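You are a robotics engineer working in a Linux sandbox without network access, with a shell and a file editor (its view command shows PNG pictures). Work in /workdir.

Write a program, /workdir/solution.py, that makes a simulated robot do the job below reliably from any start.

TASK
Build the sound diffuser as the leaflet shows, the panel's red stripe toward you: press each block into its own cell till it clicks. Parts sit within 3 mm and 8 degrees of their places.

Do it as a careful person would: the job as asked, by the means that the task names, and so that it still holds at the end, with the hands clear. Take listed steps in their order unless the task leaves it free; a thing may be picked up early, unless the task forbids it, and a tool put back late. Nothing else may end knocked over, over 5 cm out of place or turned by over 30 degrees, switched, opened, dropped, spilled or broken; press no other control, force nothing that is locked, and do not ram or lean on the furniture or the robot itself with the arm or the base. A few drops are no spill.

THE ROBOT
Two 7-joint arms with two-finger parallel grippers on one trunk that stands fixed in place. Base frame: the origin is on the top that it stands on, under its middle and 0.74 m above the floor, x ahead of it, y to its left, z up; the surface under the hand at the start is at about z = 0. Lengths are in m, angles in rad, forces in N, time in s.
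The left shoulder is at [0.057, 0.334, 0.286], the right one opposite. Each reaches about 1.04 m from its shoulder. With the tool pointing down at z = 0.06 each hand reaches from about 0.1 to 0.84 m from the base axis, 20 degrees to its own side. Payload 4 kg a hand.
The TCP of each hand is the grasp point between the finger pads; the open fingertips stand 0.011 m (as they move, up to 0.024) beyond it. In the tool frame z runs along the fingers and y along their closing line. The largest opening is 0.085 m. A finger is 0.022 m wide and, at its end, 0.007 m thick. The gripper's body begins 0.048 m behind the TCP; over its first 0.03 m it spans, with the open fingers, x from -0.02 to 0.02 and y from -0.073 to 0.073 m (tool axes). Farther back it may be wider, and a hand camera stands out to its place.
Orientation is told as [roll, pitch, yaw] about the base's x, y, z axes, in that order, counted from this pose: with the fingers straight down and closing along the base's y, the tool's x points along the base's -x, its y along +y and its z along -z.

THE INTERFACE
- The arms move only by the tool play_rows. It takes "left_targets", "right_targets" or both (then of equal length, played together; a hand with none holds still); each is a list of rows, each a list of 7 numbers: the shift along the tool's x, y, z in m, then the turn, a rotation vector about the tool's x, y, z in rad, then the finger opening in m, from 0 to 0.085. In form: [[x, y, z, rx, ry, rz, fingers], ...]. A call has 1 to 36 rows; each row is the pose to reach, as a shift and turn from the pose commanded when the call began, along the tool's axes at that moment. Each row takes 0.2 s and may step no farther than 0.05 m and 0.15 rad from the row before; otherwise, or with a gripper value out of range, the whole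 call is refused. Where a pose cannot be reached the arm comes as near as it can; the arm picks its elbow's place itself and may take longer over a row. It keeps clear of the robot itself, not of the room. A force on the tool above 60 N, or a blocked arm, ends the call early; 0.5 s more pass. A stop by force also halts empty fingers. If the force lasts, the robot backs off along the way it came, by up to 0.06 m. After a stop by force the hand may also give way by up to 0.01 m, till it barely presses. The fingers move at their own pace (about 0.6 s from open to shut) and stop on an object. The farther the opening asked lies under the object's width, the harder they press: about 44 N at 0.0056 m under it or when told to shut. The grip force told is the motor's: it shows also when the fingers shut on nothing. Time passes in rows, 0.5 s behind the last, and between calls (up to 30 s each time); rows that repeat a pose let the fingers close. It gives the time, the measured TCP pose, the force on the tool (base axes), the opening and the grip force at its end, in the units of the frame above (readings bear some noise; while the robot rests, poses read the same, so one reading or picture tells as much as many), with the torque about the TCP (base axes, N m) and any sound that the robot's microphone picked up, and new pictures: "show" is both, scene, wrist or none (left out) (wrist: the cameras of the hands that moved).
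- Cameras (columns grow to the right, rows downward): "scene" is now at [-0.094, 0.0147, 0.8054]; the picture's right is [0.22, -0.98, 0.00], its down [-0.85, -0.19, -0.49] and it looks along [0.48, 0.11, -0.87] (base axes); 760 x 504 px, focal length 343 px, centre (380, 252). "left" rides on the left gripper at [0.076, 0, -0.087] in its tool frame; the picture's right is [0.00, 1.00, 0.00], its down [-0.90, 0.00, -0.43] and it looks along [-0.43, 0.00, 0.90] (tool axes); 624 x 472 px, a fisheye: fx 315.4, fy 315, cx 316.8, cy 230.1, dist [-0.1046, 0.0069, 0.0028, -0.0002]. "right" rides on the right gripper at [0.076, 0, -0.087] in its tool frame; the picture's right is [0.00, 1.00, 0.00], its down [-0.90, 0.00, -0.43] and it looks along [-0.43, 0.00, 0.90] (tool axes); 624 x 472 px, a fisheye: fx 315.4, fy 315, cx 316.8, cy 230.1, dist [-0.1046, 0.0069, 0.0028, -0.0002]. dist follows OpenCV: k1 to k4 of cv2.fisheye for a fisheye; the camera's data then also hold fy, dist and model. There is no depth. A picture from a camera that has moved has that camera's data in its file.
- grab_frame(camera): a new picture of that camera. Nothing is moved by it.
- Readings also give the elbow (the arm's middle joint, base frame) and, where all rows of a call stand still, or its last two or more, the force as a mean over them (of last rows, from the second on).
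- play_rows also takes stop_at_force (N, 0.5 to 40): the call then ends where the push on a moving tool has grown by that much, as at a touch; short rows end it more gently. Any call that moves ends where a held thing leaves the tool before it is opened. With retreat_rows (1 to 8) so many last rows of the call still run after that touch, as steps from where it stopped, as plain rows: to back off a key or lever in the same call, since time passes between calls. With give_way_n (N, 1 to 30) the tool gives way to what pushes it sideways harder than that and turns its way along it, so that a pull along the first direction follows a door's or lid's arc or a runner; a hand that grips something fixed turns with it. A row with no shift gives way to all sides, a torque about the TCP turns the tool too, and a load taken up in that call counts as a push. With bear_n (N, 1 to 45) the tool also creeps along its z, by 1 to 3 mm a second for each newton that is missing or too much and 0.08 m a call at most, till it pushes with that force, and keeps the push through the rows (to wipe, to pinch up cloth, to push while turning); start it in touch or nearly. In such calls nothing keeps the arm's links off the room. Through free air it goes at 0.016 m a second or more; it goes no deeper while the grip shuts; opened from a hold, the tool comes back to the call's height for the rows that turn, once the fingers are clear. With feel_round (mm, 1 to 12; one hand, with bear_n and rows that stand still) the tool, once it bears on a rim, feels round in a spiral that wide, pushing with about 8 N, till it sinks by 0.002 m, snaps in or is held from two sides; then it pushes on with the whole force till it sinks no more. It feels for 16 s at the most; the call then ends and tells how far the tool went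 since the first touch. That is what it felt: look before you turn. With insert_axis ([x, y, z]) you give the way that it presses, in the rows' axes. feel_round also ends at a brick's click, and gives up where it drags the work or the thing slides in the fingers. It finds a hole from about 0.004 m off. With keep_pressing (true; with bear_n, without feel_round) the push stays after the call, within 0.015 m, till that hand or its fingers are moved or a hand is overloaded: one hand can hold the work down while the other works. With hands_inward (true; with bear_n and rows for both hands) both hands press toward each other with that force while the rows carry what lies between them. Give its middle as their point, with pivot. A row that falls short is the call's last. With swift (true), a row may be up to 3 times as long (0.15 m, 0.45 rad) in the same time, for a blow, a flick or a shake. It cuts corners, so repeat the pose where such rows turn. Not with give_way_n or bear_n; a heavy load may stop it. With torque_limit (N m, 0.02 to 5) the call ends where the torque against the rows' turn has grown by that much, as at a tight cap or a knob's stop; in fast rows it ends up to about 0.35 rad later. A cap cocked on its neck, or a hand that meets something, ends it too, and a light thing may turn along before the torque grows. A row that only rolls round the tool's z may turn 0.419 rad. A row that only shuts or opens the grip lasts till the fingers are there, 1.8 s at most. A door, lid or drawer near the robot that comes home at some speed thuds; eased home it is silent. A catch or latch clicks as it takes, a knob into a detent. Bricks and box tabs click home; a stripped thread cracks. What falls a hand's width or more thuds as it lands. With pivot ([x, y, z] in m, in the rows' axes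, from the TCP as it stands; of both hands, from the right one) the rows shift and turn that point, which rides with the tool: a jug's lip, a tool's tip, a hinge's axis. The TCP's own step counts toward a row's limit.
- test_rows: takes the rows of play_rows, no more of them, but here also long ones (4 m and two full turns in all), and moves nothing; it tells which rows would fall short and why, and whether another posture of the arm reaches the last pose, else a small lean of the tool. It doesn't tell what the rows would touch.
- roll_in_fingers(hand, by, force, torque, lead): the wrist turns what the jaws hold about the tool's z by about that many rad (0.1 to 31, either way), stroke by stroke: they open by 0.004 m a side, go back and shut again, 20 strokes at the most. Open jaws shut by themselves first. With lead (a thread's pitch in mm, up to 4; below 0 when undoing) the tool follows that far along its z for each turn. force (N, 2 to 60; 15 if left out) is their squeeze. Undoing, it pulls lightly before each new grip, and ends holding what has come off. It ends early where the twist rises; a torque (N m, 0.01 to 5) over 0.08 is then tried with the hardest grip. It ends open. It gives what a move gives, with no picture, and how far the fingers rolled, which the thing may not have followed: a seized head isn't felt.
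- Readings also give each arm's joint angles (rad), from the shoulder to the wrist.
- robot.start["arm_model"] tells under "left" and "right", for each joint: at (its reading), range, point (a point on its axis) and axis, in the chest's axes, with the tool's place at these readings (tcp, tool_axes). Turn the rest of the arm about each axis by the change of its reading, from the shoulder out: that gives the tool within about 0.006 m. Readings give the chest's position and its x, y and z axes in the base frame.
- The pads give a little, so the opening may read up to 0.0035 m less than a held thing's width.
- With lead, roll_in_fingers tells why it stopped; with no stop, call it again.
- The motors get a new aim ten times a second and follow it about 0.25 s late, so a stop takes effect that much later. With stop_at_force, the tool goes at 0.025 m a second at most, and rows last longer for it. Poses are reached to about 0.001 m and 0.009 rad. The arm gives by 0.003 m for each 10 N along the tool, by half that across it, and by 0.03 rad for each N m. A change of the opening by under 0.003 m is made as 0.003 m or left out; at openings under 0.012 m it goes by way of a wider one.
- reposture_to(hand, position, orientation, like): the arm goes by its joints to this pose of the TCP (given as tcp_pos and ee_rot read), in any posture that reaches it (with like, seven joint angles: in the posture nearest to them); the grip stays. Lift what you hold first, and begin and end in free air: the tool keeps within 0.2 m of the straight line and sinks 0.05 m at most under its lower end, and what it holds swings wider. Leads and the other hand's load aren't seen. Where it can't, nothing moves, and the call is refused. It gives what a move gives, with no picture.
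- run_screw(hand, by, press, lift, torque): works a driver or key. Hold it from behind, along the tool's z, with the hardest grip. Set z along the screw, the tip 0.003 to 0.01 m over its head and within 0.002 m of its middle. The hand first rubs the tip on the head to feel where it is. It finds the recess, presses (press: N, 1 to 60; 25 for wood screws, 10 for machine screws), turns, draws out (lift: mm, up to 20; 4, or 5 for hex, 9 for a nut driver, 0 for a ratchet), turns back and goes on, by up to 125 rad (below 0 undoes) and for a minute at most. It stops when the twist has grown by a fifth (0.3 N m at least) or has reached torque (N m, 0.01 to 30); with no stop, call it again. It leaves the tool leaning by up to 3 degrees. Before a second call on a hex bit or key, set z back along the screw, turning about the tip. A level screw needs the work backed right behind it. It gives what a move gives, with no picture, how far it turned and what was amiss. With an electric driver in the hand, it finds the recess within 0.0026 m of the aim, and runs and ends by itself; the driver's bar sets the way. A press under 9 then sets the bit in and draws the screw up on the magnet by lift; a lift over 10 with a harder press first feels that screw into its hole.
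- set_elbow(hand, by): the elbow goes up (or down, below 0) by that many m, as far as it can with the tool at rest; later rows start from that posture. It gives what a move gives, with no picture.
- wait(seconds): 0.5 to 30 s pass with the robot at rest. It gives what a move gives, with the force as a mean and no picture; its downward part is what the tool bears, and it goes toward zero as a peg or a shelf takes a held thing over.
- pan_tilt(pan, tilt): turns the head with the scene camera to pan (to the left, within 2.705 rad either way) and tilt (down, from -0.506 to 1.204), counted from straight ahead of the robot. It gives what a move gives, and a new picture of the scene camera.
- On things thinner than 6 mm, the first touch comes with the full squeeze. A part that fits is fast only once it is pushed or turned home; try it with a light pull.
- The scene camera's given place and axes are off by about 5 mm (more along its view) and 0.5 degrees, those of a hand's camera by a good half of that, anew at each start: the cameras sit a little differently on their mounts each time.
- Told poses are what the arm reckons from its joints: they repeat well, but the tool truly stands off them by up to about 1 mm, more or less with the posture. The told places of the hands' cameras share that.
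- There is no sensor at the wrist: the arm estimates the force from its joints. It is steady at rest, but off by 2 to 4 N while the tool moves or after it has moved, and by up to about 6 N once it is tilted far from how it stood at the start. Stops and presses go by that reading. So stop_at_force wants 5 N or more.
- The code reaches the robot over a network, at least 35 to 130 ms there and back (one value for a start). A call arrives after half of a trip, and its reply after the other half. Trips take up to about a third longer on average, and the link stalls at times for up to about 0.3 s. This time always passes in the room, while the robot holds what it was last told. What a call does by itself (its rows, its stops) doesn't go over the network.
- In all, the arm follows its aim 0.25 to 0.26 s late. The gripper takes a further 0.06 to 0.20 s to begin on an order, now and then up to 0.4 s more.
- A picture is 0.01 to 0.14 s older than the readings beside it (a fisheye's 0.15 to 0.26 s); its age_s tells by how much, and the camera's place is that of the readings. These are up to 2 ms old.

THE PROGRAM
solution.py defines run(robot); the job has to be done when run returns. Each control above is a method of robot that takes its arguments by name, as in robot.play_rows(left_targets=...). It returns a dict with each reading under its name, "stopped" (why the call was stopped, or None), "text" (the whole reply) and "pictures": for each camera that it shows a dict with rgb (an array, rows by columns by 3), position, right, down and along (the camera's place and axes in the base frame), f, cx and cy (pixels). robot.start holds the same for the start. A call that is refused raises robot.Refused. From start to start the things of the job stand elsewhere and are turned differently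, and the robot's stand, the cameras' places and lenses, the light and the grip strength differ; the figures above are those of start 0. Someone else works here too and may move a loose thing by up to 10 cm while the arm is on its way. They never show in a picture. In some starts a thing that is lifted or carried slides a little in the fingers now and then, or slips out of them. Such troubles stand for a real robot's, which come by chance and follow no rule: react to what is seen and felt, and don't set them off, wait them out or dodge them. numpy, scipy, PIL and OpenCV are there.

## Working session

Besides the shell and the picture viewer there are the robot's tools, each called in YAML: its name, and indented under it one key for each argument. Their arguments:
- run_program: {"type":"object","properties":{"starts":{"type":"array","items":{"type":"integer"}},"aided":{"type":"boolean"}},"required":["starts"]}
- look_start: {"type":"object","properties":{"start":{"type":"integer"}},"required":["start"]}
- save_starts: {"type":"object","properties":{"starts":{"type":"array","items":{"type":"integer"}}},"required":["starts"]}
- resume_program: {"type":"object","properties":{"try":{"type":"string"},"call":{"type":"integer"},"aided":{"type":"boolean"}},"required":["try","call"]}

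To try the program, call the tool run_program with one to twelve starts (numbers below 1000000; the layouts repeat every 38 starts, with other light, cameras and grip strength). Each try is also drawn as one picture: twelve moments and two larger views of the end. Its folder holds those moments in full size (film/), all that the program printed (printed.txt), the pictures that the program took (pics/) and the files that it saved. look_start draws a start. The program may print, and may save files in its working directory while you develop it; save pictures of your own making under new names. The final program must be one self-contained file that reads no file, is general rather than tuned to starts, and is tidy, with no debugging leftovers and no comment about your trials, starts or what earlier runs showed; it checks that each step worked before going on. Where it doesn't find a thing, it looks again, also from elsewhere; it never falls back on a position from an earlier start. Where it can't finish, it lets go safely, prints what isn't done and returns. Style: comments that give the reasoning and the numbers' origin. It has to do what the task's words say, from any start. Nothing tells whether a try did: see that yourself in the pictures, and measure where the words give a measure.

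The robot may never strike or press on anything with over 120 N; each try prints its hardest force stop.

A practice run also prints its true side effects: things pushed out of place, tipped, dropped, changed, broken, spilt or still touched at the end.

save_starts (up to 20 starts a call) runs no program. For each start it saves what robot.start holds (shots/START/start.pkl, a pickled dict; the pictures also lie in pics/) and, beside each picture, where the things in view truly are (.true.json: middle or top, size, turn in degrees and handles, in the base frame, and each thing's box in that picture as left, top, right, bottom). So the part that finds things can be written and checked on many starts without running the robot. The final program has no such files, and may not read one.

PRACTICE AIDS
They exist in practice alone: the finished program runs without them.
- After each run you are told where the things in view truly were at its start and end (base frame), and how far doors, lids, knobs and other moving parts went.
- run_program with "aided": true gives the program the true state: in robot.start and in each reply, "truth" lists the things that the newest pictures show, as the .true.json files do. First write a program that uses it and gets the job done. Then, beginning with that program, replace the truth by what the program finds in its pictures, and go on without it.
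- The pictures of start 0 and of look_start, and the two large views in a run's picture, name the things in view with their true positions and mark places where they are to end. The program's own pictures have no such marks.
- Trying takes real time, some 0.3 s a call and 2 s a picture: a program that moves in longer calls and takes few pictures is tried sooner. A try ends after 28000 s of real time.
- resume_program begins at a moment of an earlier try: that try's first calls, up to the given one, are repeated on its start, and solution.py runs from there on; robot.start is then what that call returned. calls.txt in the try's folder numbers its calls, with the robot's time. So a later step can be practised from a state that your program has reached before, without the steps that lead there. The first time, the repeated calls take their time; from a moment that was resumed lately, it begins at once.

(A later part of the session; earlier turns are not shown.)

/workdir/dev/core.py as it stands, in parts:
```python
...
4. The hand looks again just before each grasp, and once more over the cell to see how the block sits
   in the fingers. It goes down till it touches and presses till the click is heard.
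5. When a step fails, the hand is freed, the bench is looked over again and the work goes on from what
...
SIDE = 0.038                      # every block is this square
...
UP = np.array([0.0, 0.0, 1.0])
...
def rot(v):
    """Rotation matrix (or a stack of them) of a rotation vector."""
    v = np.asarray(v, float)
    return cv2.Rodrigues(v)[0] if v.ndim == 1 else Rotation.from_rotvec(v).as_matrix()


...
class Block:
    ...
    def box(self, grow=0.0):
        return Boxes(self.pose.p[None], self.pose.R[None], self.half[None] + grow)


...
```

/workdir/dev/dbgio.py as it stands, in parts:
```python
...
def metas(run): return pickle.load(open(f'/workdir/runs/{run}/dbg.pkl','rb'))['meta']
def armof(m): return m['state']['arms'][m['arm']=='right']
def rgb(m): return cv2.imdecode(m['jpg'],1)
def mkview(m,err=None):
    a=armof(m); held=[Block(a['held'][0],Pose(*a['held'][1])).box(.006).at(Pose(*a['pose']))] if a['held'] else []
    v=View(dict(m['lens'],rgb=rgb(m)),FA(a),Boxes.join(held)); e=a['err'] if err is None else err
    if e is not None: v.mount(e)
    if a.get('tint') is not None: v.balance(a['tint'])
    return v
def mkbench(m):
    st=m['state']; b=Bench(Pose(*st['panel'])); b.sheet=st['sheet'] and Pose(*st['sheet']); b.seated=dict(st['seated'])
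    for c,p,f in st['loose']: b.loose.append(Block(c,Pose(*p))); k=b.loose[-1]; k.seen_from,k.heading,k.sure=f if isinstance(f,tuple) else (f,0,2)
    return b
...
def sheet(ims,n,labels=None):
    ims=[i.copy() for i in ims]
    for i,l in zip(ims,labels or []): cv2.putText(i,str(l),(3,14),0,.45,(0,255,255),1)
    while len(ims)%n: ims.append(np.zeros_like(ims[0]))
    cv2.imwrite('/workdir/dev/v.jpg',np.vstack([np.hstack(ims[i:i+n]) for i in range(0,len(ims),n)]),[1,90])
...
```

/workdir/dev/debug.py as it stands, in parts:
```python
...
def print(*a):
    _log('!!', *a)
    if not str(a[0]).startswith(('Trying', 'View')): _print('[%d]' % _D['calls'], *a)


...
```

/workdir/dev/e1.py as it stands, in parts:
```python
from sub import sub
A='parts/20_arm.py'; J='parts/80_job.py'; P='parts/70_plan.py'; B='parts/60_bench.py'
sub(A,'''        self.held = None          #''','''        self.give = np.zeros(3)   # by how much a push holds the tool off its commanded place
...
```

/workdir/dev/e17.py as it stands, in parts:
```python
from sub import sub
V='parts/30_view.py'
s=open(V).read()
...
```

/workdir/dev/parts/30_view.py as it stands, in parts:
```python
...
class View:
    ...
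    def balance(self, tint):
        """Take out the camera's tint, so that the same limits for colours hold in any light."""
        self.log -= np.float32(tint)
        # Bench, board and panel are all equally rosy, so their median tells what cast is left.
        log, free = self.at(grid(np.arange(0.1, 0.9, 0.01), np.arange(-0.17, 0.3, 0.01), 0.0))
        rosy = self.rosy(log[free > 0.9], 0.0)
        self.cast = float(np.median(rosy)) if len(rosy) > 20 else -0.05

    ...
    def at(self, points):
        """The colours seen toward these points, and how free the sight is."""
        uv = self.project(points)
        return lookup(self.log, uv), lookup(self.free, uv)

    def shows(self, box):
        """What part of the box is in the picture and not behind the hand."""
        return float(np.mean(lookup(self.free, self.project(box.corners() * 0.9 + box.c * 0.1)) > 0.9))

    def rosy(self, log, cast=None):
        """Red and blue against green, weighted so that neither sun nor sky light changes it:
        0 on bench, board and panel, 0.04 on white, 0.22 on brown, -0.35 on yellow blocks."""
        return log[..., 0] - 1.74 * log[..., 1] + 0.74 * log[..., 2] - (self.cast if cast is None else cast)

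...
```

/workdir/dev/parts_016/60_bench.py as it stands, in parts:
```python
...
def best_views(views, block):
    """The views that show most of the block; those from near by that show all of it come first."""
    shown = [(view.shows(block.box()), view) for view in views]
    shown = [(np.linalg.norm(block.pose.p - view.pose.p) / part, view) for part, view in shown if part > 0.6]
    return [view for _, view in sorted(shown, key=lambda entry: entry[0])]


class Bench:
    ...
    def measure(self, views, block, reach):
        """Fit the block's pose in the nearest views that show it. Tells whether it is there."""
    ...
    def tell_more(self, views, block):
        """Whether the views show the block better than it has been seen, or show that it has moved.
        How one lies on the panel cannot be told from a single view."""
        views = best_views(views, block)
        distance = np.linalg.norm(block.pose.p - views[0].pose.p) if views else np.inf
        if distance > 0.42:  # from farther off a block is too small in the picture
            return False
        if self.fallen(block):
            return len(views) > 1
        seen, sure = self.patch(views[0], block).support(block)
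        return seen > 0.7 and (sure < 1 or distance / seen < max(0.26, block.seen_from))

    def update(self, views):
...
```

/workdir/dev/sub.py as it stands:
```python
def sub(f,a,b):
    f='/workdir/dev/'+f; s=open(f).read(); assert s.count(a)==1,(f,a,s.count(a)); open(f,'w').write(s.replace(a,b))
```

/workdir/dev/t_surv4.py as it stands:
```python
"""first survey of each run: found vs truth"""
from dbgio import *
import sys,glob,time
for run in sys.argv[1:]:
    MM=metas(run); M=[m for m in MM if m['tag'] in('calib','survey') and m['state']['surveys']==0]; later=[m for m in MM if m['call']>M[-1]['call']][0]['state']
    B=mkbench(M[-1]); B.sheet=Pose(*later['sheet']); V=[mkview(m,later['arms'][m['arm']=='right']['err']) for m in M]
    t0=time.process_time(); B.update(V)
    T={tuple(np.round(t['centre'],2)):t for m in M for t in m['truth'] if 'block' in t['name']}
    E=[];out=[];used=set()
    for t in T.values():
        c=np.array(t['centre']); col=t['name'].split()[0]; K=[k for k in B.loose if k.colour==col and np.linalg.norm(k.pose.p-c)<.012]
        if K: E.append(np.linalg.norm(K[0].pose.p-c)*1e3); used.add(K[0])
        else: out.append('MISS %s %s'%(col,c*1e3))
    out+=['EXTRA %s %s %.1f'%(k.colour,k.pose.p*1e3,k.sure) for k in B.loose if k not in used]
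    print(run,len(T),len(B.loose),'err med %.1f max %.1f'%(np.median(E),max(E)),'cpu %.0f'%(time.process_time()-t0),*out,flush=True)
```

run_program:
  starts: [1013,1027,1081,1020,1084,1031,1001,1011]
  aided: true

```text
start 1013: the program ran to its end; ended at 1901 s after 843 calls; force stops 0; side effects: none; picture: runs/023_start1013/film.png
truly, at the start (base frame, m): white diffuser block middle [0.374, 0.242, 0.015], turned 147.0 degrees; white diffuser block middle [0.372, 0.126, 0.024], turned 38.0 degrees; white diffuser block middle [0.211, 0.076, 0.024], turned 111.0 degrees; white diffuser block middle [0.814, 0.066, 0.015], turned 75.0 degrees; white diffuser block middle [0.682, 0.099, 0.024], turned -49.0 degrees; yellow diffuser block middle [0.588, 0.155, 0.024], turned 90.0 degrees; yellow diffuser block middle [0.16, 0.145, 0.025], turned 90.0 degrees; yellow diffuser block middle [0.227, 0.0, 0.028], turned 160.0 degrees; yellow diffuser block middle [0.505, 0.14, 0.026], turned 90.0 degrees; teal diffuser block middle [0.144, 0.049, 0.028], turned -115.0 degrees; teal diffuser block middle [0.703, -0.014, 0.028], turned -97.0 degrees; teal diffuser block middle [0.68, 0.175, 0.019], turned 97.0 degrees; teal diffuser block middle [0.39, -0.167, 0.026], turned -90.0 degrees; brown diffuser block middle [0.1, -0.123, 0.028], turned -86.0 degrees; brown diffuser block middle [0.174, -0.155, 0.028], turned -90.0 degrees; brown diffuser block middle [0.572, -0.087, 0.028], turned -98.0 degrees
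truly, at the end (base frame, m): white diffuser block middle [0.378, 0.052, 0.042], turned -180.0 degrees; white diffuser block middle [0.336, 0.01, 0.042], turned 0.0 degrees; white diffuser block middle [0.42, -0.074, 0.042], turned 90.0 degrees; white diffuser block middle [0.462, -0.032, 0.042], turned 180.0 degrees; white diffuser block middle [0.504, 0.01, 0.042], turned -89.0 degrees; yellow diffuser block middle [0.42, 0.01, 0.055], turned 0.0 degrees; yellow diffuser block middle [0.378, -0.032, 0.055], turned 0.0 degrees; yellow diffuser block middle [0.504, -0.074, 0.055], turned 90.0 degrees; yellow diffuser block middle [0.336, 0.052, 0.055], turned 0.0 degrees; teal diffuser block middle [0.336, -0.032, 0.067], turned 91.0 degrees; teal diffuser block middle [0.462, 0.01, 0.067], turned 90.0 degrees; teal diffuser block middle [0.504, 0.052, 0.067], turned 90.0 degrees; teal diffuser block middle [0.378, -0.074, 0.067], turned -180.0 degrees; brown diffuser block middle [0.378, 0.01, 0.08], turned 90.0 degrees; brown diffuser block middle [0.504, -0.032, 0.08], turned 90.0 degrees; brown diffuser block middle [0.462, -0.074, 0.08], turned 0.0 degrees
[770]    REFUSED reposture_to it found no way there; nothing moved
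[842] Done: every block is pressed home in its cell.

start 1027: the program ran to its end; ended at 1606 s after 717 calls; force stops 0; side effects: none; picture: runs/023_start1027/film.png
truly, at the start (base frame, m): white diffuser block middle [0.131, 0.044, 0.024], turned -63.0 degrees; white diffuser block middle [0.212, 0.059, 0.024], turned 93.0 degrees; white diffuser block middle [0.377, 0.143, 0.021], turned -15.0 degrees; white diffuser block middle [0.603, 0.146, 0.02], turned -117.0 degrees; white diffuser block middle [0.61, 0.054, 0.024], turned -99.0 degrees; yellow diffuser block middle [0.755, 0.165, 0.019], turned 137.0 degrees; yellow diffuser block middle [0.054, 0.15, 0.019], turned -162.0 degrees; yellow diffuser block middle [0.271, 0.164, 0.019], turned -167.0 degrees; yellow diffuser block middle [0.825, 0.063, 0.019], turned 50.0 degrees; teal diffuser block middle [0.174, 0.135, 0.027], turned 90.0 degrees; teal diffuser block middle [0.513, 0.171, 0.024], turned 90.0 degrees; teal diffuser block middle [0.754, 0.03, 0.028], turned -17.0 degrees; teal diffuser block middle [0.593, -0.131, 0.028], turned -144.0 degrees; brown diffuser block middle [0.115, -0.16, 0.026], turned -90.0 degrees; brown diffuser block middle [0.214, -0.085, 0.028], turned -81.0 degrees; brown diffuser block middle [0.593, -0.063, 0.028], turned -104.0 degrees
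truly, at the end (base frame, m): white diffuser block middle [0.379, 0.053, 0.042], turned -90.0 degrees; white diffuser block middle [0.337, 0.011, 0.042], turned 90.0 degrees; white diffuser block middle [0.463, -0.031, 0.042], turned 0.0 degrees; white diffuser block middle [0.505, 0.011, 0.042], turned -90.0 degrees; white diffuser block middle [0.421, -0.073, 0.042], turned -91.0 degrees; yellow diffuser block middle [0.337, 0.053, 0.055], turned 90.0 degrees; yellow diffuser block middle [0.379, -0.031, 0.055], turned -90.0 degrees; yellow diffuser block middle [0.421, 0.011, 0.055], turned 90.0 degrees; yellow diffuser block middle [0.505, -0.073, 0.055], turned 0.0 degrees; teal diffuser block middle [0.337, -0.031, 0.067], turned 90.0 degrees; teal diffuser block middle [0.505, 0.053, 0.067], turned 0.0 degrees; teal diffuser block middle [0.463, 0.011, 0.067], turned -180.0 degrees; teal diffuser block middle [0.379, -0.073, 0.067], turned 0.0 degrees; brown diffuser block middle [0.379, 0.011, 0.08], turned 0.0 degrees; brown diffuser block middle [0.421, 0.053, 0.08], turned -180.0 degrees; brown diffuser block middle [0.463, -0.073, 0.08], turned 90.0 degrees
[717] Done: every block is pressed home in its cell.

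start 1081: the program ran to its end; ended at 1820 s after 787 calls; force stops 0; side effects: none; picture: runs/023_start1081/film.png
truly, at the start (base frame, m): white diffuser block middle [0.135, 0.109, 0.024], turned -129.0 degrees; white diffuser block middle [0.116, -0.01, 0.024], turned 73.0 degrees; white diffuser block middle [0.171, 0.272, 0.015], turned 173.0 degrees; white diffuser block middle [0.517, 0.142, 0.021], turned 135.0 degrees; white diffuser block middle [0.765, 0.016, 0.024], turned 152.0 degrees; yellow diffuser block middle [0.615, 0.179, 0.019], turned 84.0 degrees; yellow diffuser block middle [0.173, 0.179, 0.019], turned -116.0 degrees; yellow diffuser block middle [0.245, 0.153, 0.024], turned 86.0 degrees; yellow diffuser block middle [0.702, 0.011, 0.028], turned 64.0 degrees; teal diffuser block middle [0.257, 0.064, 0.028], turned 169.0 degrees; teal diffuser block middle [0.719, 0.122, 0.028], turned 85.0 degrees; teal diffuser block middle [0.649, 0.107, 0.028], turned 83.0 degrees; teal diffuser block middle [0.597, -0.1, 0.049], turned -178.0 degrees; brown diffuser block middle [0.105, -0.1, 0.062], turned -180.0 degrees; brown diffuser block middle [0.194, -0.135, 0.028], turned -123.0 degrees; brown diffuser block middle [0.658, -0.071, 0.028], turned -69.0 degrees
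truly, at the end (base frame, m): white diffuser block middle [0.337, 0.011, 0.042], turned -90.0 degrees; white diffuser block middle [0.421, -0.073, 0.042], turned 90.0 degrees; white diffuser block middle [0.463, -0.031, 0.042], turned 180.0 degrees; white diffuser block middle [0.505, 0.011, 0.042], turned 90.0 degrees; white diffuser block middle [0.379, 0.053, 0.042], turned -180.0 degrees; yellow diffuser block middle [0.421, 0.011, 0.055], turned 90.0 degrees; yellow diffuser block middle [0.379, -0.031, 0.055], turned -90.0 degrees; yellow diffuser block middle [0.337, 0.053, 0.055], turned 0.0 degrees; yellow diffuser block middle [0.505, -0.073, 0.055], turned 89.0 degrees; teal diffuser block middle [0.337, -0.031, 0.067], turned 0.0 degrees; teal diffuser block middle [0.379, -0.073, 0.067], turned 0.0 degrees; teal diffuser block middle [0.505, 0.053, 0.067], turned 0.0 degrees; teal diffuser block middle [0.463, 0.011, 0.067], turned -180.0 degrees; brown diffuser block middle [0.379, 0.011, 0.08], turned -180.0 degrees; brown diffuser block middle [0.421, 0.053, 0.08], turned 90.0 degrees; brown diffuser block middle [0.463, -0.073, 0.08], turned -90.0 degrees
[787] Done: every block is pressed home in its cell.

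start 1020: the program ran to its end; ended at 1576 s after 671 calls; force stops 0; side effects: none; picture: runs/023_start1020/film.png
truly, at the start (base frame, m): white diffuser block middle [0.154, 0.053, 0.024], turned 46.0 degrees; white diffuser block middle [0.372, 0.126, 0.024], turned 28.0 degrees; white diffuser block middle [0.262, 0.114, 0.024], turned 90.0 degrees; white diffuser block middle [0.579, 0.245, 0.015], turned 179.0 degrees; white diffuser block middle [0.735, 0.097, 0.024], turned 72.0 degrees; yellow diffuser block middle [0.716, 0.171, 0.019], turned -150.0 degrees; yellow diffuser block middle [0.188, 0.153, 0.023], turned 82.0 degrees; yellow diffuser block middle [0.237, -0.001, 0.028], turned -116.0 degrees; yellow diffuser block middle [0.796, -0.026, 0.023], turned 10.0 degrees; teal diffuser block middle [0.262, 0.176, 0.019], turned 1.0 degrees; teal diffuser block middle [0.493, 0.172, 0.019], turned 9.0 degrees; teal diffuser block middle [0.595, 0.07, 0.028], turned -109.0 degrees; teal diffuser block middle [0.591, -0.14, 0.028], turned -102.0 degrees; brown diffuser block middle [0.103, -0.127, 0.028], turned -117.0 degrees; brown diffuser block middle [0.169, -0.087, 0.028], turned -85.0 degrees; brown diffuser block middle [0.666, -0.1, 0.062], turned -179.0 degrees
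truly, at the end (base frame, m): white diffuser block middle [0.335, 0.012, 0.042], turned 90.0 degrees; white diffuser block middle [0.461, -0.031, 0.042], turned -1.0 degrees; white diffuser block middle [0.378, 0.054, 0.042], turned 90.0 degrees; white diffuser block middle [0.503, 0.011, 0.042], turned 180.0 degrees; white diffuser block middle [0.419, -0.073, 0.042], turned 89.0 degrees; yellow diffuser block middle [0.377, -0.03, 0.055], turned 0.0 degrees; yellow diffuser block middle [0.503, -0.073, 0.055], turned 89.0 degrees; yellow diffuser block middle [0.336, 0.054, 0.055], turned 0.0 degrees; yellow diffuser block middle [0.419, 0.011, 0.055], turned 179.0 degrees; teal diffuser block middle [0.504, 0.053, 0.067], turned 89.0 degrees; teal diffuser block middle [0.461, 0.011, 0.067], turned 89.0 degrees; teal diffuser block middle [0.335, -0.03, 0.067], turned 89.0 degrees; teal diffuser block middle [0.377, -0.072, 0.067], turned -90.0 degrees; brown diffuser block middle [0.42, 0.053, 0.08], turned -91.0 degrees; brown diffuser block middle [0.377, 0.012, 0.08], turned -90.0 degrees; brown diffuser block middle [0.503, -0.031, 0.08], turned 179.0 degrees
[671] Done: every block is pressed home in its cell.

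start 1084: the program ran to its end; ended at 1899 s after 841 calls; force stops 0; side effects: none; picture: runs/023_start1084/film.png
truly, at the start (base frame, m): white diffuser block middle [0.115, 0.111, 0.024], turned 159.0 degrees; white diffuser block middle [0.179, -0.018, 0.024], turned -99.0 degrees; white diffuser block middle [0.347, 0.195, 0.015], turned 30.0 degrees; white diffuser block middle [0.739, 0.093, 0.024], turned -12.0 degrees; white diffuser block middle [0.534, 0.185, 0.015], turned 89.0 degrees; yellow diffuser block middle [0.81, 0.144, 0.019], turned 57.0 degrees; yellow diffuser block middle [0.273, 0.124, 0.028], turned 100.0 degrees; yellow diffuser block middle [0.196, 0.11, 0.028], turned 67.0 degrees; yellow diffuser block middle [0.671, 0.022, 0.028], turned -75.0 degrees; teal diffuser block middle [0.179, 0.172, 0.019], turned 15.0 degrees; teal diffuser block middle [0.604, 0.034, 0.028], turned -42.0 degrees; teal diffuser block middle [0.796, -0.018, 0.025], turned 0.0 degrees; teal diffuser block middle [0.361, -0.182, 0.024], turned -90.0 degrees; brown diffuser block middle [0.105, -0.1, 0.062], turned -180.0 degrees; brown diffuser block middle [0.189, -0.147, 0.028], turned -77.0 degrees; brown diffuser block middle [0.695, -0.076, 0.028], turned -72.0 degrees
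truly, at the end (base frame, m): white diffuser block middle [0.42, -0.073, 0.042], turned 179.0 degrees; white diffuser block middle [0.336, 0.011, 0.042], turned -90.0 degrees; white diffuser block middle [0.378, 0.053, 0.042], turned 0.0 degrees; white diffuser block middle [0.462, -0.032, 0.042], turned 0.0 degrees; white diffuser block middle [0.504, 0.01, 0.042], turned 91.0 degrees; yellow diffuser block middle [0.504, -0.074, 0.055], turned 180.0 degrees; yellow diffuser block middle [0.42, 0.011, 0.055], turned -90.0 degrees; yellow diffuser block middle [0.378, -0.031, 0.055], turned 0.0 degrees; yellow diffuser block middle [0.336, 0.053, 0.055], turned 180.0 degrees; teal diffuser block middle [0.378, -0.073, 0.067], turned 0.0 degrees; teal diffuser block middle [0.462, 0.01, 0.067], turned -90.0 degrees; teal diffuser block middle [0.504, 0.052, 0.067], turned 90.0 degrees; teal diffuser block middle [0.336, -0.031, 0.067], turned 180.0 degrees; brown diffuser block middle [0.378, 0.011, 0.08], turned 180.0 degrees; brown diffuser block middle [0.504, -0.032, 0.08], turned 0.0 degrees; brown diffuser block middle [0.42, 0.053, 0.08], turned 90.0 degrees
[841] Done: every block is pressed home in its cell.

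start 1031: the program ran to its end; ended at 1355 s after 616 calls; force stops 0; side effects: none; picture: runs/023_start1031/film.png
truly, at the start (base frame, m): white diffuser block middle [0.301, 0.137, 0.022], turned -57.0 degrees; white diffuser block middle [0.2, 0.145, 0.02], turned 21.0 degrees; white diffuser block middle [0.26, 0.053, 0.024], turned -33.0 degrees; white diffuser block middle [0.561, 0.143, 0.02], turned 84.0 degrees; white diffuser block middle [0.778, 0.064, 0.022], turned 112.0 degrees; yellow diffuser block middle [0.703, 0.055, 0.028], turned 46.0 degrees; yellow diffuser block middle [0.101, 0.172, 0.019], turned -175.0 degrees; yellow diffuser block middle [0.141, 0.003, 0.028], turned 125.0 degrees; yellow diffuser block middle [0.578, 0.082, 0.028], turned -23.0 degrees; teal diffuser block middle [0.032, 0.127, 0.024], turned 180.0 degrees; teal diffuser block middle [0.627, 0.16, 0.024], turned 90.0 degrees; teal diffuser block middle [0.707, 0.155, 0.023], turned 96.0 degrees; teal diffuser block middle [0.597, -0.1, 0.049], turned -178.0 degrees; brown diffuser block middle [0.102, -0.117, 0.028], turned -165.0 degrees; brown diffuser block middle [0.194, -0.108, 0.028], turned -87.0 degrees; brown diffuser block middle [0.677, -0.07, 0.028], turned 12.0 degrees
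truly, at the end (base frame, m): white diffuser block middle [0.462, -0.032, 0.042], turned -90.0 degrees; white diffuser block middle [0.42, -0.074, 0.042], turned 0.0 degrees; white diffuser block middle [0.336, 0.01, 0.042], turned 1.0 degrees; white diffuser block middle [0.378, 0.052, 0.042], turned -180.0 degrees; yellow diffuser block middle [0.336, 0.052, 0.055], turned 0.0 degrees; yellow diffuser block middle [0.42, 0.01, 0.055], turned 180.0 degrees; yellow diffuser block middle [0.378, -0.032, 0.055], turned 90.0 degrees; yellow diffuser block middle [0.504, -0.074, 0.055], turned 90.0 degrees; teal diffuser block middle [0.378, -0.074, 0.067], turned -179.0 degrees; teal diffuser block middle [0.504, 0.052, 0.067], turned 90.0 degrees; teal diffuser block middle [0.336, -0.032, 0.067], turned 0.0 degrees; teal diffuser block middle [0.462, 0.01, 0.067], turned -180.0 degrees; brown diffuser block middle [0.378, 0.01, 0.08], turned 90.0 degrees; brown diffuser block middle [0.504, -0.032, 0.08], turned 90.0 degrees; brown diffuser block middle [0.42, 0.052, 0.08], turned 90.0 degrees; brown diffuser block middle [0.462, -0.074, 0.08], turned -90.0 degrees
[616] Done: every block is pressed home in its cell.

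start 1001: the program ran to its end; ended at 1772 s after 815 calls; force stops 0; side effects: none; picture: runs/023_start1001/film.png
truly, at the start (base frame, m): white diffuser block middle [0.104, 0.021, 0.024], turned -117.0 degrees; white diffuser block middle [0.298, 0.242, 0.015], turned -10.0 degrees; white diffuser block middle [0.122, 0.196, 0.015], turned 53.0 degrees; white diffuser block middle [0.633, 0.15, 0.019], turned -97.0 degrees; white diffuser block middle [0.755, 0.061, 0.024], turned -159.0 degrees; yellow diffuser block middle [0.583, 0.004, 0.028], turned 0.0 degrees; yellow diffuser block middle [0.243, 0.064, 0.028], turned -64.0 degrees; yellow diffuser block middle [0.348, 0.171, 0.019], turned -60.0 degrees; yellow diffuser block middle [0.833, -0.007, 0.019], turned 54.0 degrees; teal diffuser block middle [0.17, 0.108, 0.028], turned 78.0 degrees; teal diffuser block middle [0.662, 0.052, 0.028], turned -77.0 degrees; teal diffuser block middle [0.768, -0.014, 0.028], turned -11.0 degrees; teal diffuser block middle [0.597, -0.1, 0.049], turned -178.0 degrees; brown diffuser block middle [0.061, -0.165, 0.024], turned -111.0 degrees; brown diffuser block middle [0.261, -0.038, 0.028], turned -58.0 degrees; brown diffuser block middle [0.666, -0.1, 0.062], turned -179.0 degrees
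truly, at the end (base frame, m): white diffuser block middle [0.42, -0.072, 0.042], turned -90.0 degrees; white diffuser block middle [0.377, 0.053, 0.042], turned 0.0 degrees; white diffuser block middle [0.335, 0.011, 0.042], turned 90.0 degrees; white diffuser block middle [0.461, -0.03, 0.042], turned -179.0 degrees; yellow diffuser block middle [0.419, 0.012, 0.055], turned 91.0 degrees; yellow diffuser block middle [0.335, 0.053, 0.055], turned -180.0 degrees; yellow diffuser block middle [0.504, -0.072, 0.055], turned -179.0 degrees; yellow diffuser block middle [0.377, -0.031, 0.055], turned 91.0 degrees; teal diffuser block middle [0.503, 0.054, 0.067], turned -90.0 degrees; teal diffuser block middle [0.335, -0.031, 0.067], turned 0.0 degrees; teal diffuser block middle [0.378, -0.073, 0.067], turned -180.0 degrees; teal diffuser block middle [0.461, 0.012, 0.067], turned -180.0 degrees; brown diffuser block middle [0.377, 0.011, 0.08], turned -90.0 degrees; brown diffuser block middle [0.419, 0.054, 0.08], turned -89.0 degrees; brown diffuser block middle [0.503, -0.03, 0.08], turned -179.0 degrees; brown diffuser block middle [0.462, -0.072, 0.08], turned -180.0 degrees
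[795]    REFUSED reposture_to it found no way there; nothing moved
[814] Done: every block is pressed home in its cell.

start 1011: the program ran to its end; ended at 1768 s after 803 calls; force stops 0; side effects: none; picture: runs/023_start1011/film.png
truly, at the start (base frame, m): white diffuser block middle [0.26, 0.018, 0.024], turned -94.0 degrees; white diffuser block middle [0.113, 0.12, 0.024], turned 161.0 degrees; white diffuser block middle [0.109, 0.047, 0.024], turned -81.0 degrees; white diffuser block middle [0.64, 0.007, 0.024], turned -122.0 degrees; white diffuser block middle [0.575, -0.032, 0.024], turned -77.0 degrees; yellow diffuser block middle [0.579, 0.115, 0.028], turned 43.0 degrees; yellow diffuser block middle [0.126, -0.009, 0.028], turned -38.0 degrees; yellow diffuser block middle [0.318, 0.147, 0.025], turned 90.0 degrees; yellow diffuser block middle [0.81, 0.068, 0.019], turned 175.0 degrees; teal diffuser block middle [0.182, 0.155, 0.019], turned -177.0 degrees; teal diffuser block middle [0.82, -0.038, 0.019], turned -145.0 degrees; teal diffuser block middle [0.712, 0.155, 0.019], turned 81.0 degrees; teal diffuser block middle [0.413, -0.176, 0.024], turned -90.0 degrees; brown diffuser block middle [0.098, -0.112, 0.028], turned -171.0 degrees; brown diffuser block middle [0.262, -0.063, 0.028], turned -105.0 degrees; brown diffuser block middle [0.666, -0.1, 0.062], turned -179.0 degrees
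truly, at the end (base frame, m): white diffuser block middle [0.379, 0.054, 0.042], turned -90.0 degrees; white diffuser block middle [0.337, 0.012, 0.042], turned -180.0 degrees; white diffuser block middle [0.421, -0.072, 0.042], turned -90.0 degrees; white diffuser block middle [0.505, 0.013, 0.042], turned -90.0 degrees; white diffuser block middle [0.463, -0.03, 0.042], turned -90.0 degrees; yellow diffuser block middle [0.379, -0.03, 0.055], turned 90.0 degrees; yellow diffuser block middle [0.421, 0.012, 0.055], turned 0.0 degrees; yellow diffuser block middle [0.337, 0.054, 0.055], turned 0.0 degrees; yellow diffuser block middle [0.505, -0.072, 0.055], turned 0.0 degrees; teal diffuser block middle [0.505, 0.054, 0.067], turned 91.0 degrees; teal diffuser block middle [0.379, -0.072, 0.067], turned 90.0 degrees; teal diffuser block middle [0.463, 0.012, 0.067], turned -180.0 degrees; teal diffuser block middle [0.337, -0.03, 0.067], turned 0.0 degrees; brown diffuser block middle [0.379, 0.012, 0.08], turned -90.0 degrees; brown diffuser block middle [0.421, 0.054, 0.08], turned 0.0 degrees; brown diffuser block middle [0.505, -0.03, 0.08], turned -180.0 degrees
[803] Done: every block is pressed home in its cell.
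```

```bash
cd /workdir/runs; for s in 1013 1027 1081 1020 1084 1031 1001 1011; do echo "== $s"; grep -E "\] (survey|!!)" 023_start$s/log.txt | sed 's/Trying again: //; s/the fingers/fingers/; s/plan True//; s/cpu.*//' | cut -c1-70 | tr '\n' ';' | cut -c1-900; echo; done
```

```text
== 1013
[40 86] survey 1  [4, 4, 4, 4] ;[57 151] survey 2  [4, 4, 4, 4] ;[76 212] survey 3  [5, 4, 4, 4] ;[135 338] !! no white block is in sight and in reach;[164 426] survey 4  [5, 4, 4, 4] ;[170 471] !! fingers did not shut on the white block's faces;[191 512] !! the white block is no longer there;[222 604] survey 5  [5, 4, 4, 4] ;[551 1291] !! the block slipped out of fingers;[600 1383] !! the brown block is no longer there;[616 1412] !! the block slipped out of fingers;[763 1736] !! the block did not click, so it is upside down;[770 1748] !!    REFUSED reposture_to it found no way there; nothing m;[842 1901] !! Done: every block is pressed home in its cell.;

== 1027
[42 96] survey 1  [5, 4, 4, 4] ;[110 287] !! no white block is in sight and in reach;[125 340] !! the white block is no longer there;[346 819] !! the block did not click, so it is upside down;[568 1294] !! the block did not click, so it is upside down;[717 1606] !! Done: every block is pressed home in its cell.;

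== 1081
[40 90] survey 1  [5, 4, 4, 4] ;[130 323] !! no white block is in sight and in reach;[158 407] survey 2  [5, 4, 4, 4] ;[296 742] !! fingers did not shut on the yellow block's faces;[330 815] !! the block did not click, so it is upside down;[532 1243] !! no teal block is in sight and in reach;[633 1486] !! the block did not click, so it is upside down;[787 1820] !! Done: every block is pressed home in its cell.;

== 1020
[42 94] survey 1  [5, 4, 4, 4] ;[106 265] !! no white block is in sight and in reach;[240 580] !! no yellow block is in sight and in reach;[311 749] !! the block did not click, so it is upside down;[615 1424] !! no brown block is in sight and in reach;[671 1576] !! Done: every block is pressed home in its cell.;

== 1084
[43 93] survey 1  [5, 4, 4, 4] ;[53 146] !! the block slipped out of fingers;[77 199] !! the block slipped out of fingers;[229 589] !! the block did not click, so it is upside down;[366 880] !! the block slipped out of fingers;[391 930] !! the block slipped out of fingers;[489 1140] !! the block did not click, so it is upside down;[630 1465] !! the block slipped out of fingers;[727 1663] !! the block slipped out of fingers;[841 1899] !! Done: every block is pressed home in its cell.;

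== 1031
[44 99] survey 1  [5, 4, 4, 4] ;[124 286] !! no white block is in sight and in reach;[616 1355] !! Done: every block is pressed home in its cell.;

== 1001
[42 94] survey 1  [5, 4, 4, 4] ;[145 336] !! the yellow block is no longer there;[223 490] !! the block did not click, so it is upside down;[358 791] !! fingers did not shut on the yellow block's faces;[507 1126] !! the block did not click, so it is upside down;[569 1254] !! the teal block is no longer there;[667 1462] !! the block did not click, so it is upside down;[795 1720] !!    REFUSED reposture_to it found no way there; nothing m;[814 1772] !! Done: every block is pressed home in its cell.;

== 1011
[42 94] survey 1  [6, 4, 4, 4] ;[110 268] !! fingers did not shut on the white block's faces;[118 282] !! fingers did not shut on the white block's faces;[464 1038] !! the block slipped out of fingers;[519 1154] !! the block slipped out of fingers;[699 1550] !! no brown block is in sight and in reach;[709 1571] !! the block slipped out of fingers;[803 1768] !! Done: every block is pressed home in its cell.;
```

```bash
cd /workdir/dev; awk -F'[][ ]' '$2>=76 && $2<=235' ../runs/023_start1013/log.txt | grep -v "park\|load\|touch\|snap" | cut -c1-190 | head -40; python t_surv4.py 023_start1013 023_start1011 | cut -c1-200; python - <<'E'
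from dbgio import *
M=[m for m in metas('023_start1013') if m['tag'] in('calib','survey')][:20]
sheet([cv2.resize(rgb(m)[...,::-1],(374,283),interpolation=cv2.INTER_AREA) for m in M],5,[m['call'] for m in M])
E
```

```text
[76 212] survey 3 plan True [5, 4, 4, 4] cpu 127
[76 212] fetch white [5, 4, 4, 4]
[78 228]  take right white [375.7 240.   15. ] err [ 1.7 -2.   0. ] h0 cost 0.0 sure 2.9 head 0.0 lean 0
[86 244]   lowered True click True off seat [ 0.2 -0.5  1.1] block at [379.3  52.2  42. ]
[89 246] fetch white [5, 4, 4, 4]
[91 249]  take right white [373.6 124.   24. ] err [ 1.6 -2.   0. ] h0 cost 1.4 sure 3.0 head 0.0 lean 0
[100 268]   lowered True click True off seat [ 0.4 -1.1  0.3] block at [336.9  10.9  42. ]
[103 271] fetch white [5, 4, 4, 4]
[106 278]  take right white [212.1  74.8  24. ] err [ 1.1 -1.2  0. ] h0 cost 1.3 sure 3.0 head 0.0 lean 0
[115 296]   lowered True click True off seat [ 0.  -1.1 -0.2] block at [420.7 -72.8  42. ]
[118 298] fetch white [5, 4, 4, 4]
[123 313]  take left white [681.   97.7  24.5] err [-1.  -1.3  0.5] h0 cost 1.3 sure 2.9 head 0.0 lean 2
[132 336]   lowered True click True off seat [ 0.2 -0.1  0.6] block at [502.3  11.   42. ]
[135 338] fetch white [4, 4, 4, 4]
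[135 338] !! Trying again: no white block is in sight and in reach
[146 359] round 4 [] [4, 4, 4, 4]
[164 426] survey 4 plan True [5, 4, 4, 4] cpu 240
[164 426] fetch white [5, 4, 4, 4]
[167 463]  take left white [813.6  65.   15. ] err [-0.4 -1.   0. ] h1 cost 6.5 sure 2.0 head 0.0 lean 30
[170 471]   take failed w 30.0 off [-0.4  0.1 -0.9] opening 60
[170 471] !! Trying again: the fingers did not shut on the white block's faces
[175 481] fetch white [5, 4, 4, 4]
[177 485]  take left white [827.9   2.4  15. ] err [-1.1 -1.6  0. ] h1 cost 7.3 sure 3.0 head 0.0 lean 30
[188 508]  set down [400.2 200.1  13.8] up
[188 508] fetch white [5, 4, 4, 4]
[191 512] !! Trying again: the white block is no longer there
[197 526]    reposture_to l  [320.2 500.2 320. ] F [ 0.1 -0.3 -0.4] w 85.3 g 0  None
[205 542] round 4 [] [4, 4, 4, 4]
[222 604] survey 5 plan True [5, 4, 4, 4] cpu 342
[222 604] fetch white [5, 4, 4, 4]
[224 637]  take right white [402.3 201.4  15. ] err [ 1.3 -1.6  0. ] h0 cost 0.0 sure 2.7 head 0.0 lean 0
[233 656]   lowered True click True off seat [ 0.2 -0.3  0.7] block at [462.8 -31.5  42. ]
023_start1013 16 16 err med 1.4 max 2.9 cpu 46 MISS white [374. 242.  15.] EXTRA brown [768.4 -80.6  28. ] 1.9
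023_start1011 16 17 err med 1.2 max 2.6 cpu 33 EXTRA brown [ 735.8 -101.4   61.5] 1.8
```

View /workdir/dev/v.jpg

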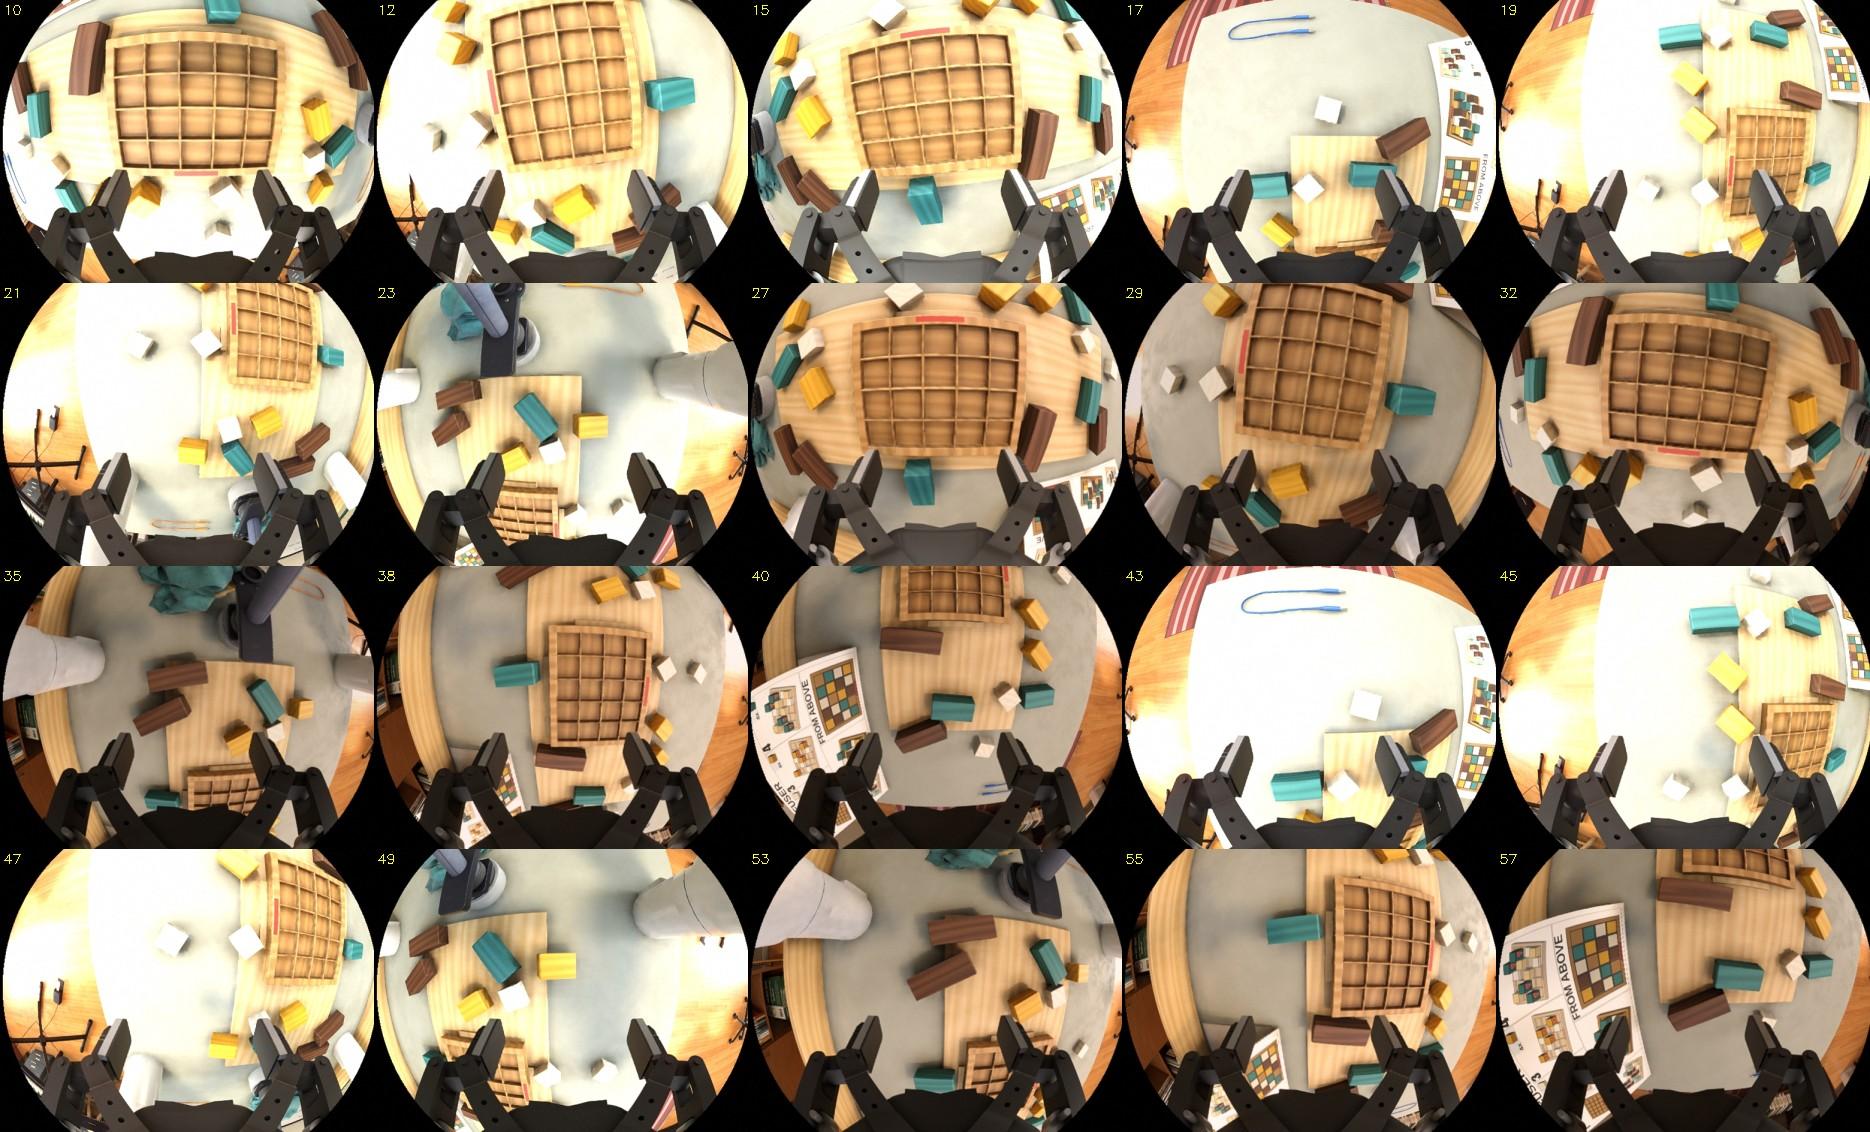

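```bash
cd /workdir/dev; cat > t_daz.py <<'E'
"""hover views: how often is a white block that is truly there written off, or one that is gone kept"""
from dbgio import *
import sys
for run in sys.argv[1:]:
    n=lost=kept=0; E=[]
    for m in metas(run):
        if m['tag']!='hover' or not m['truth']: continue
        B=mkbench(m); W=[b for b in B.loose if b.colour=='white']
        if not W: continue
        v=mkview(m); T=np.array([t['centre'] for t in m['truth'] if 'white' in t['name']]).reshape(-1,3)
        for b in W:
            there=len(T) and np.linalg.norm(T-b.pose.p,axis=1).min()<.008
            if not B.tell_more([v],b): continue
            n+=1; ok=B.measure([v],b,.004); lost+=bool(there and not ok)
            if ok and len(T): E.append(np.linalg.norm(T-b.pose.p,axis=1).min()*1e3)
    print(run,'measured',n,'lost',lost,'err max %.1f'%max(E+[0]),flush=True)
E
export OMP_NUM_THREADS=1 OPENBLAS_NUM_THREADS=1; R="023_start1013 023_start1027 023_start1081 023_start1001"; python t_daz.py $R; python - <<'E'
from sub import sub
sub('parts/30_view.py','''    def rosy(self, log, cast=None):''','''    def dazzled(self, block):
        """What part of the ground round the block is so overexposed that the block would not show against it."""
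        if block.colour != "white":
            return 0.0
        ring = rot(np.outer(np.arange(16) * np.pi / 8, UP)) @ [SIDE, 0, 0]
        return float(np.mean(self.at(block.pose.p + ring)[0][:, 1] > np.log(240)))

    def rosy(self, log, cast=None):''')
B='parts/60_bench.py'
sub(B,'''    """The views that show most of the block; those from near by that show all of it come first."""
    shown = [(view.shows(block.box()), view) for view in views]
    shown = [(np.linalg.norm(block.pose.p - view.pose.p) / part, view) for part, view in shown if part > 0.6]
''','''    """The views that show most of the block; those from near by that show all of it clearly come first."""
    shown = [(view.shows(block.box()), view) for view in views]
    shown = [(np.linalg.norm(block.pose.p - view.pose.p) * (1 + view.dazzled(block)) / part, view)
             for part, view in shown if part > 0.6]
''')
sub(B,'''        return seen > 0.7 and (sure < 1 or distance / seen < max(0.26, block.seen_from))
''','''        if sure < 1:
            return seen > 0.7 and views[0].dazzled(block) < 0.4
        return seen > 0.7 and distance / seen < max(0.26, block.seen_from)
''')
sub('t_surv4.py',"for m in M]\n","for m in M]\n    for v,m in zip(V,M):\n        t=later['arms'][m['arm']=='right'].get('tint')\n        if t is not None and armof(m).get('tint') is None: v.balance(t)\n")
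E
./build.sh; python t_daz.py $R > f0.log & python t_surv4.py $R 023_start1011 023_start1020 023_start1031 | cut -c1-200; wait; cat f0.log
```

```text
023_start1013 measured 12 lost 2 err max 3.7
023_start1027 measured 11 lost 1 err max 4.2
023_start1081 measured 10 lost 1 err max 3.6
023_start1001 measured 8 lost 0 err max 3.7
023_start1013 16 17 err med 1.7 max 3.2 cpu 59 EXTRA brown [768.4 -80.5  28. ] 1.9
023_start1027 16 17 err med 2.6 max 3.2 cpu 84 EXTRA brown [779.  -81.3  28. ] 1.8
023_start1081 16 17 err med 1.5 max 3.1 cpu 47 EXTRA brown [755.3 -81.   28. ] 1.9
023_start1001 16 17 err med 1.5 max 2.4 cpu 27 EXTRA brown [ 735.1 -101.6   61.5] 1.7
023_start1011 16 18 err med 1.1 max 2.5 cpu 50 EXTRA brown [ 735.8 -101.4   61.5] 1.8 EXTRA white [ 587.9 -172.6   15. ] 1.2
023_start1020 16 17 err med 1.9 max 3.4 cpu 68 EXTRA brown [ 734.2 -102.5   61.5] 1.6
023_start1031 16 17 err med 1.2 max 2.3 cpu 34 EXTRA brown [769.2 -85.1  28. ] 1.9
023_start1013 measured 8 lost 0 err max 3.7
023_start1027 measured 7 lost 0 err max 4.2
023_start1081 measured 9 lost 0 err max 3.6
023_start1001 measured 8 lost 0 err max 3.7
```

```bash
cd /workdir/dev; awk -F'[][ ]' '$2>=103 && $2<=135' ../runs/023_start1011/log.txt | grep -v "park\|load\|snap" | cut -c1-170 | head -14; echo; for r in 1081:296 1001:358; do awk -F'[][ ]' -v c=${r#*:} '$2>=c-6 && $2<=c+8' ../runs/023_start${r%:*}/log.txt | grep -v "park\|load\|snap" | cut -c1-170; echo; done; for r in 1027:110 1020:106 1020:240 1020:615 1031:124 1081:532 1011:699; do awk -F'[][ ]' -v c=${r#*:} '$2>=c-9 && $2<=c+8' ../runs/023_start${r%:*}/log.txt | grep -v "park\|load\|snap\|lowered" | cut -c1-130 | head -4; done; cp core.py ../solution.py; timeout 300 python t_fake.py 7 | tail -1
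```

```text
[105 254]    reposture_to r  [ 319.7 -500.3  319.9] F [-0.8 -0.9  0.8] w 85.1 g 0  None
[105 254] fetch white [6, 4, 4, 4]
[107 259]  take right white [ 587.9 -172.6   15. ] err [ 126.9 -140.6  -27. ] h0 cost 1.1 sure 1.2 head 0.0 lean 0
[110 268]   take failed w 30.1 off [-0.4 -0.4  0. ] opening 60
[110 268] !! Trying again: the fingers did not shut on the white block's faces
[113 270] fetch white [6, 4, 4, 4]
[115 274]  take right white [ 597.8 -172.    15. ] err [ 136.8 -140.   -27. ] h1 cost 7.6 sure 1.4 head 0.0 lean 15
[118 282]   take failed w 30.1 off [ 0.4 -0.4 -0.2] opening 60
[118 282] !! Trying again: the fingers did not shut on the white block's faces
[123 293] fetch white [5, 4, 4, 4]
[125 303]  take right white [110.1  45.1  24. ] err [ 1.1 -1.9  0. ] h1 cost 7.4 sure 2.0 head 0.0 lean 30
[134 322]     r 7.0 [210.8  70.7  44.6] F [-0.4 -0.6  1.1] w 38.1 g 19  touch by as much as was asked; the commanded pose now lies o

[293 734]  take right yellow [174.3 179.5  19.6] err [1.3 0.5 0.6] h2 cost 10.1 sure 1.8 head -0.8 lean 14
[296 742]   take failed w 30.0 off [ 0.2 -0.2  0.1] opening 60
[296 742] !! Trying again: the fingers did not shut on the yellow block's faces
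[299 745] fetch yellow [5, 4, 4, 4]
[301 748]  take right yellow [261.1 172.2  19.4] err [2.1 1.2 0.4] h1 cost 6.6 sure 1.9 head -0.2 lean 29

[353 775] fetch yellow [5, 4, 5, 4]
[355 781]  take left yellow [832.8  -8.4  19. ] err [-0.2 -1.4  0. ] h2 cost 11.8 sure 2.0 head -0.0 lean 30
[358 791]   take failed w 62.8 off [ 0.6 -0.2  0.1] opening 85
[358 791] !! Trying again: the fingers did not shut on the yellow block's faces
[361 794] fetch yellow [5, 4, 5, 4]
[363 800]  take left yellow [832.6 -11.5  19. ] err [-0.4 -1.5  0. ] h2 cost 12.2 sure 2.0 head -0.0 lean 30

[106 282]     l 9.0 [462.9 -30.7  67.9] F [1.6 1.5 2.6] w 38.0 g 28  touch by as much as was asked; the commanded pose now lies o
[110 287] fetch white [4, 4, 4, 4]
[110 287] !! Trying again: no white block is in sight and in reach
[101 258]     l 9.0 [460.5 -30.2  67.1] F [-0.2 -0.6  2.3] w 38.0 g 26  touch by as much as was asked; the commanded pose now lies
[105 263] fetch white [4, 4, 4, 4]
[106 265] !! Trying again: no white block is in sight and in reach
[109 268] fetch white [5, 4, 4, 4]
[234 561]    reposture_to r  [ 320.4 -500.2  319.4] F [ 0.3 -2.8 -2.5] w 84.8 g 0  None
[234 561] fetch yellow [5, 4, 4, 4]
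[240 580] !! Trying again: no yellow block is in sight and in reach
[243 584] fetch yellow [5, 4, 4, 4]
[609 1411]     r 7.0 [205.6 226.9  25.6] F [ 3.2 -0.6  2.7] w 38.0 g 26  touch by as much as was asked; the commanded pose now lie
[611 1414]  set down [199.6 241.3  52.6] up
[611 1414] fetch brown [5, 4, 4, 4]
[615 1424] !! Trying again: no brown block is in sight and in reach
[120 281]     r 9.0 [420.2 -72.3  68.1] F [0.2 0.1 2.9] w 38.5 g 30  touch by as much as was asked; the commanded pose now lies o
[124 286] fetch white [4, 4, 4, 4]
[124 286] !! Trying again: no white block is in sight and in reach
[526 1231]     r 7.0 [138.3 168.5  34.9] F [-3.   0.2  0.9] w 38.1 g 27  touch by as much as was asked; the commanded pose now lie
[528 1234]  set down [120.4 200.1  22.2] lying
[528 1234] fetch teal [5, 4, 4, 4]
[532 1243] !! Trying again: no teal block is in sight and in reach
[692 1527] fetch brown [5, 4, 4, 4]
[699 1550] !! Trying again: no brown block is in sight and in reach
[702 1553] fetch brown [5, 4, 4, 4]
[705 1562]  take right brown [262.5 -63.8  28. ] err [ 0.5 -1.8  0. ] h2 cost 13.1 sure 1.9 head -1.5 lean 30
7 seated 17 takes 36 parks 7 pics 107 rep 3 elb 36 calls 431 t 1080 cpu 26 {}
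```

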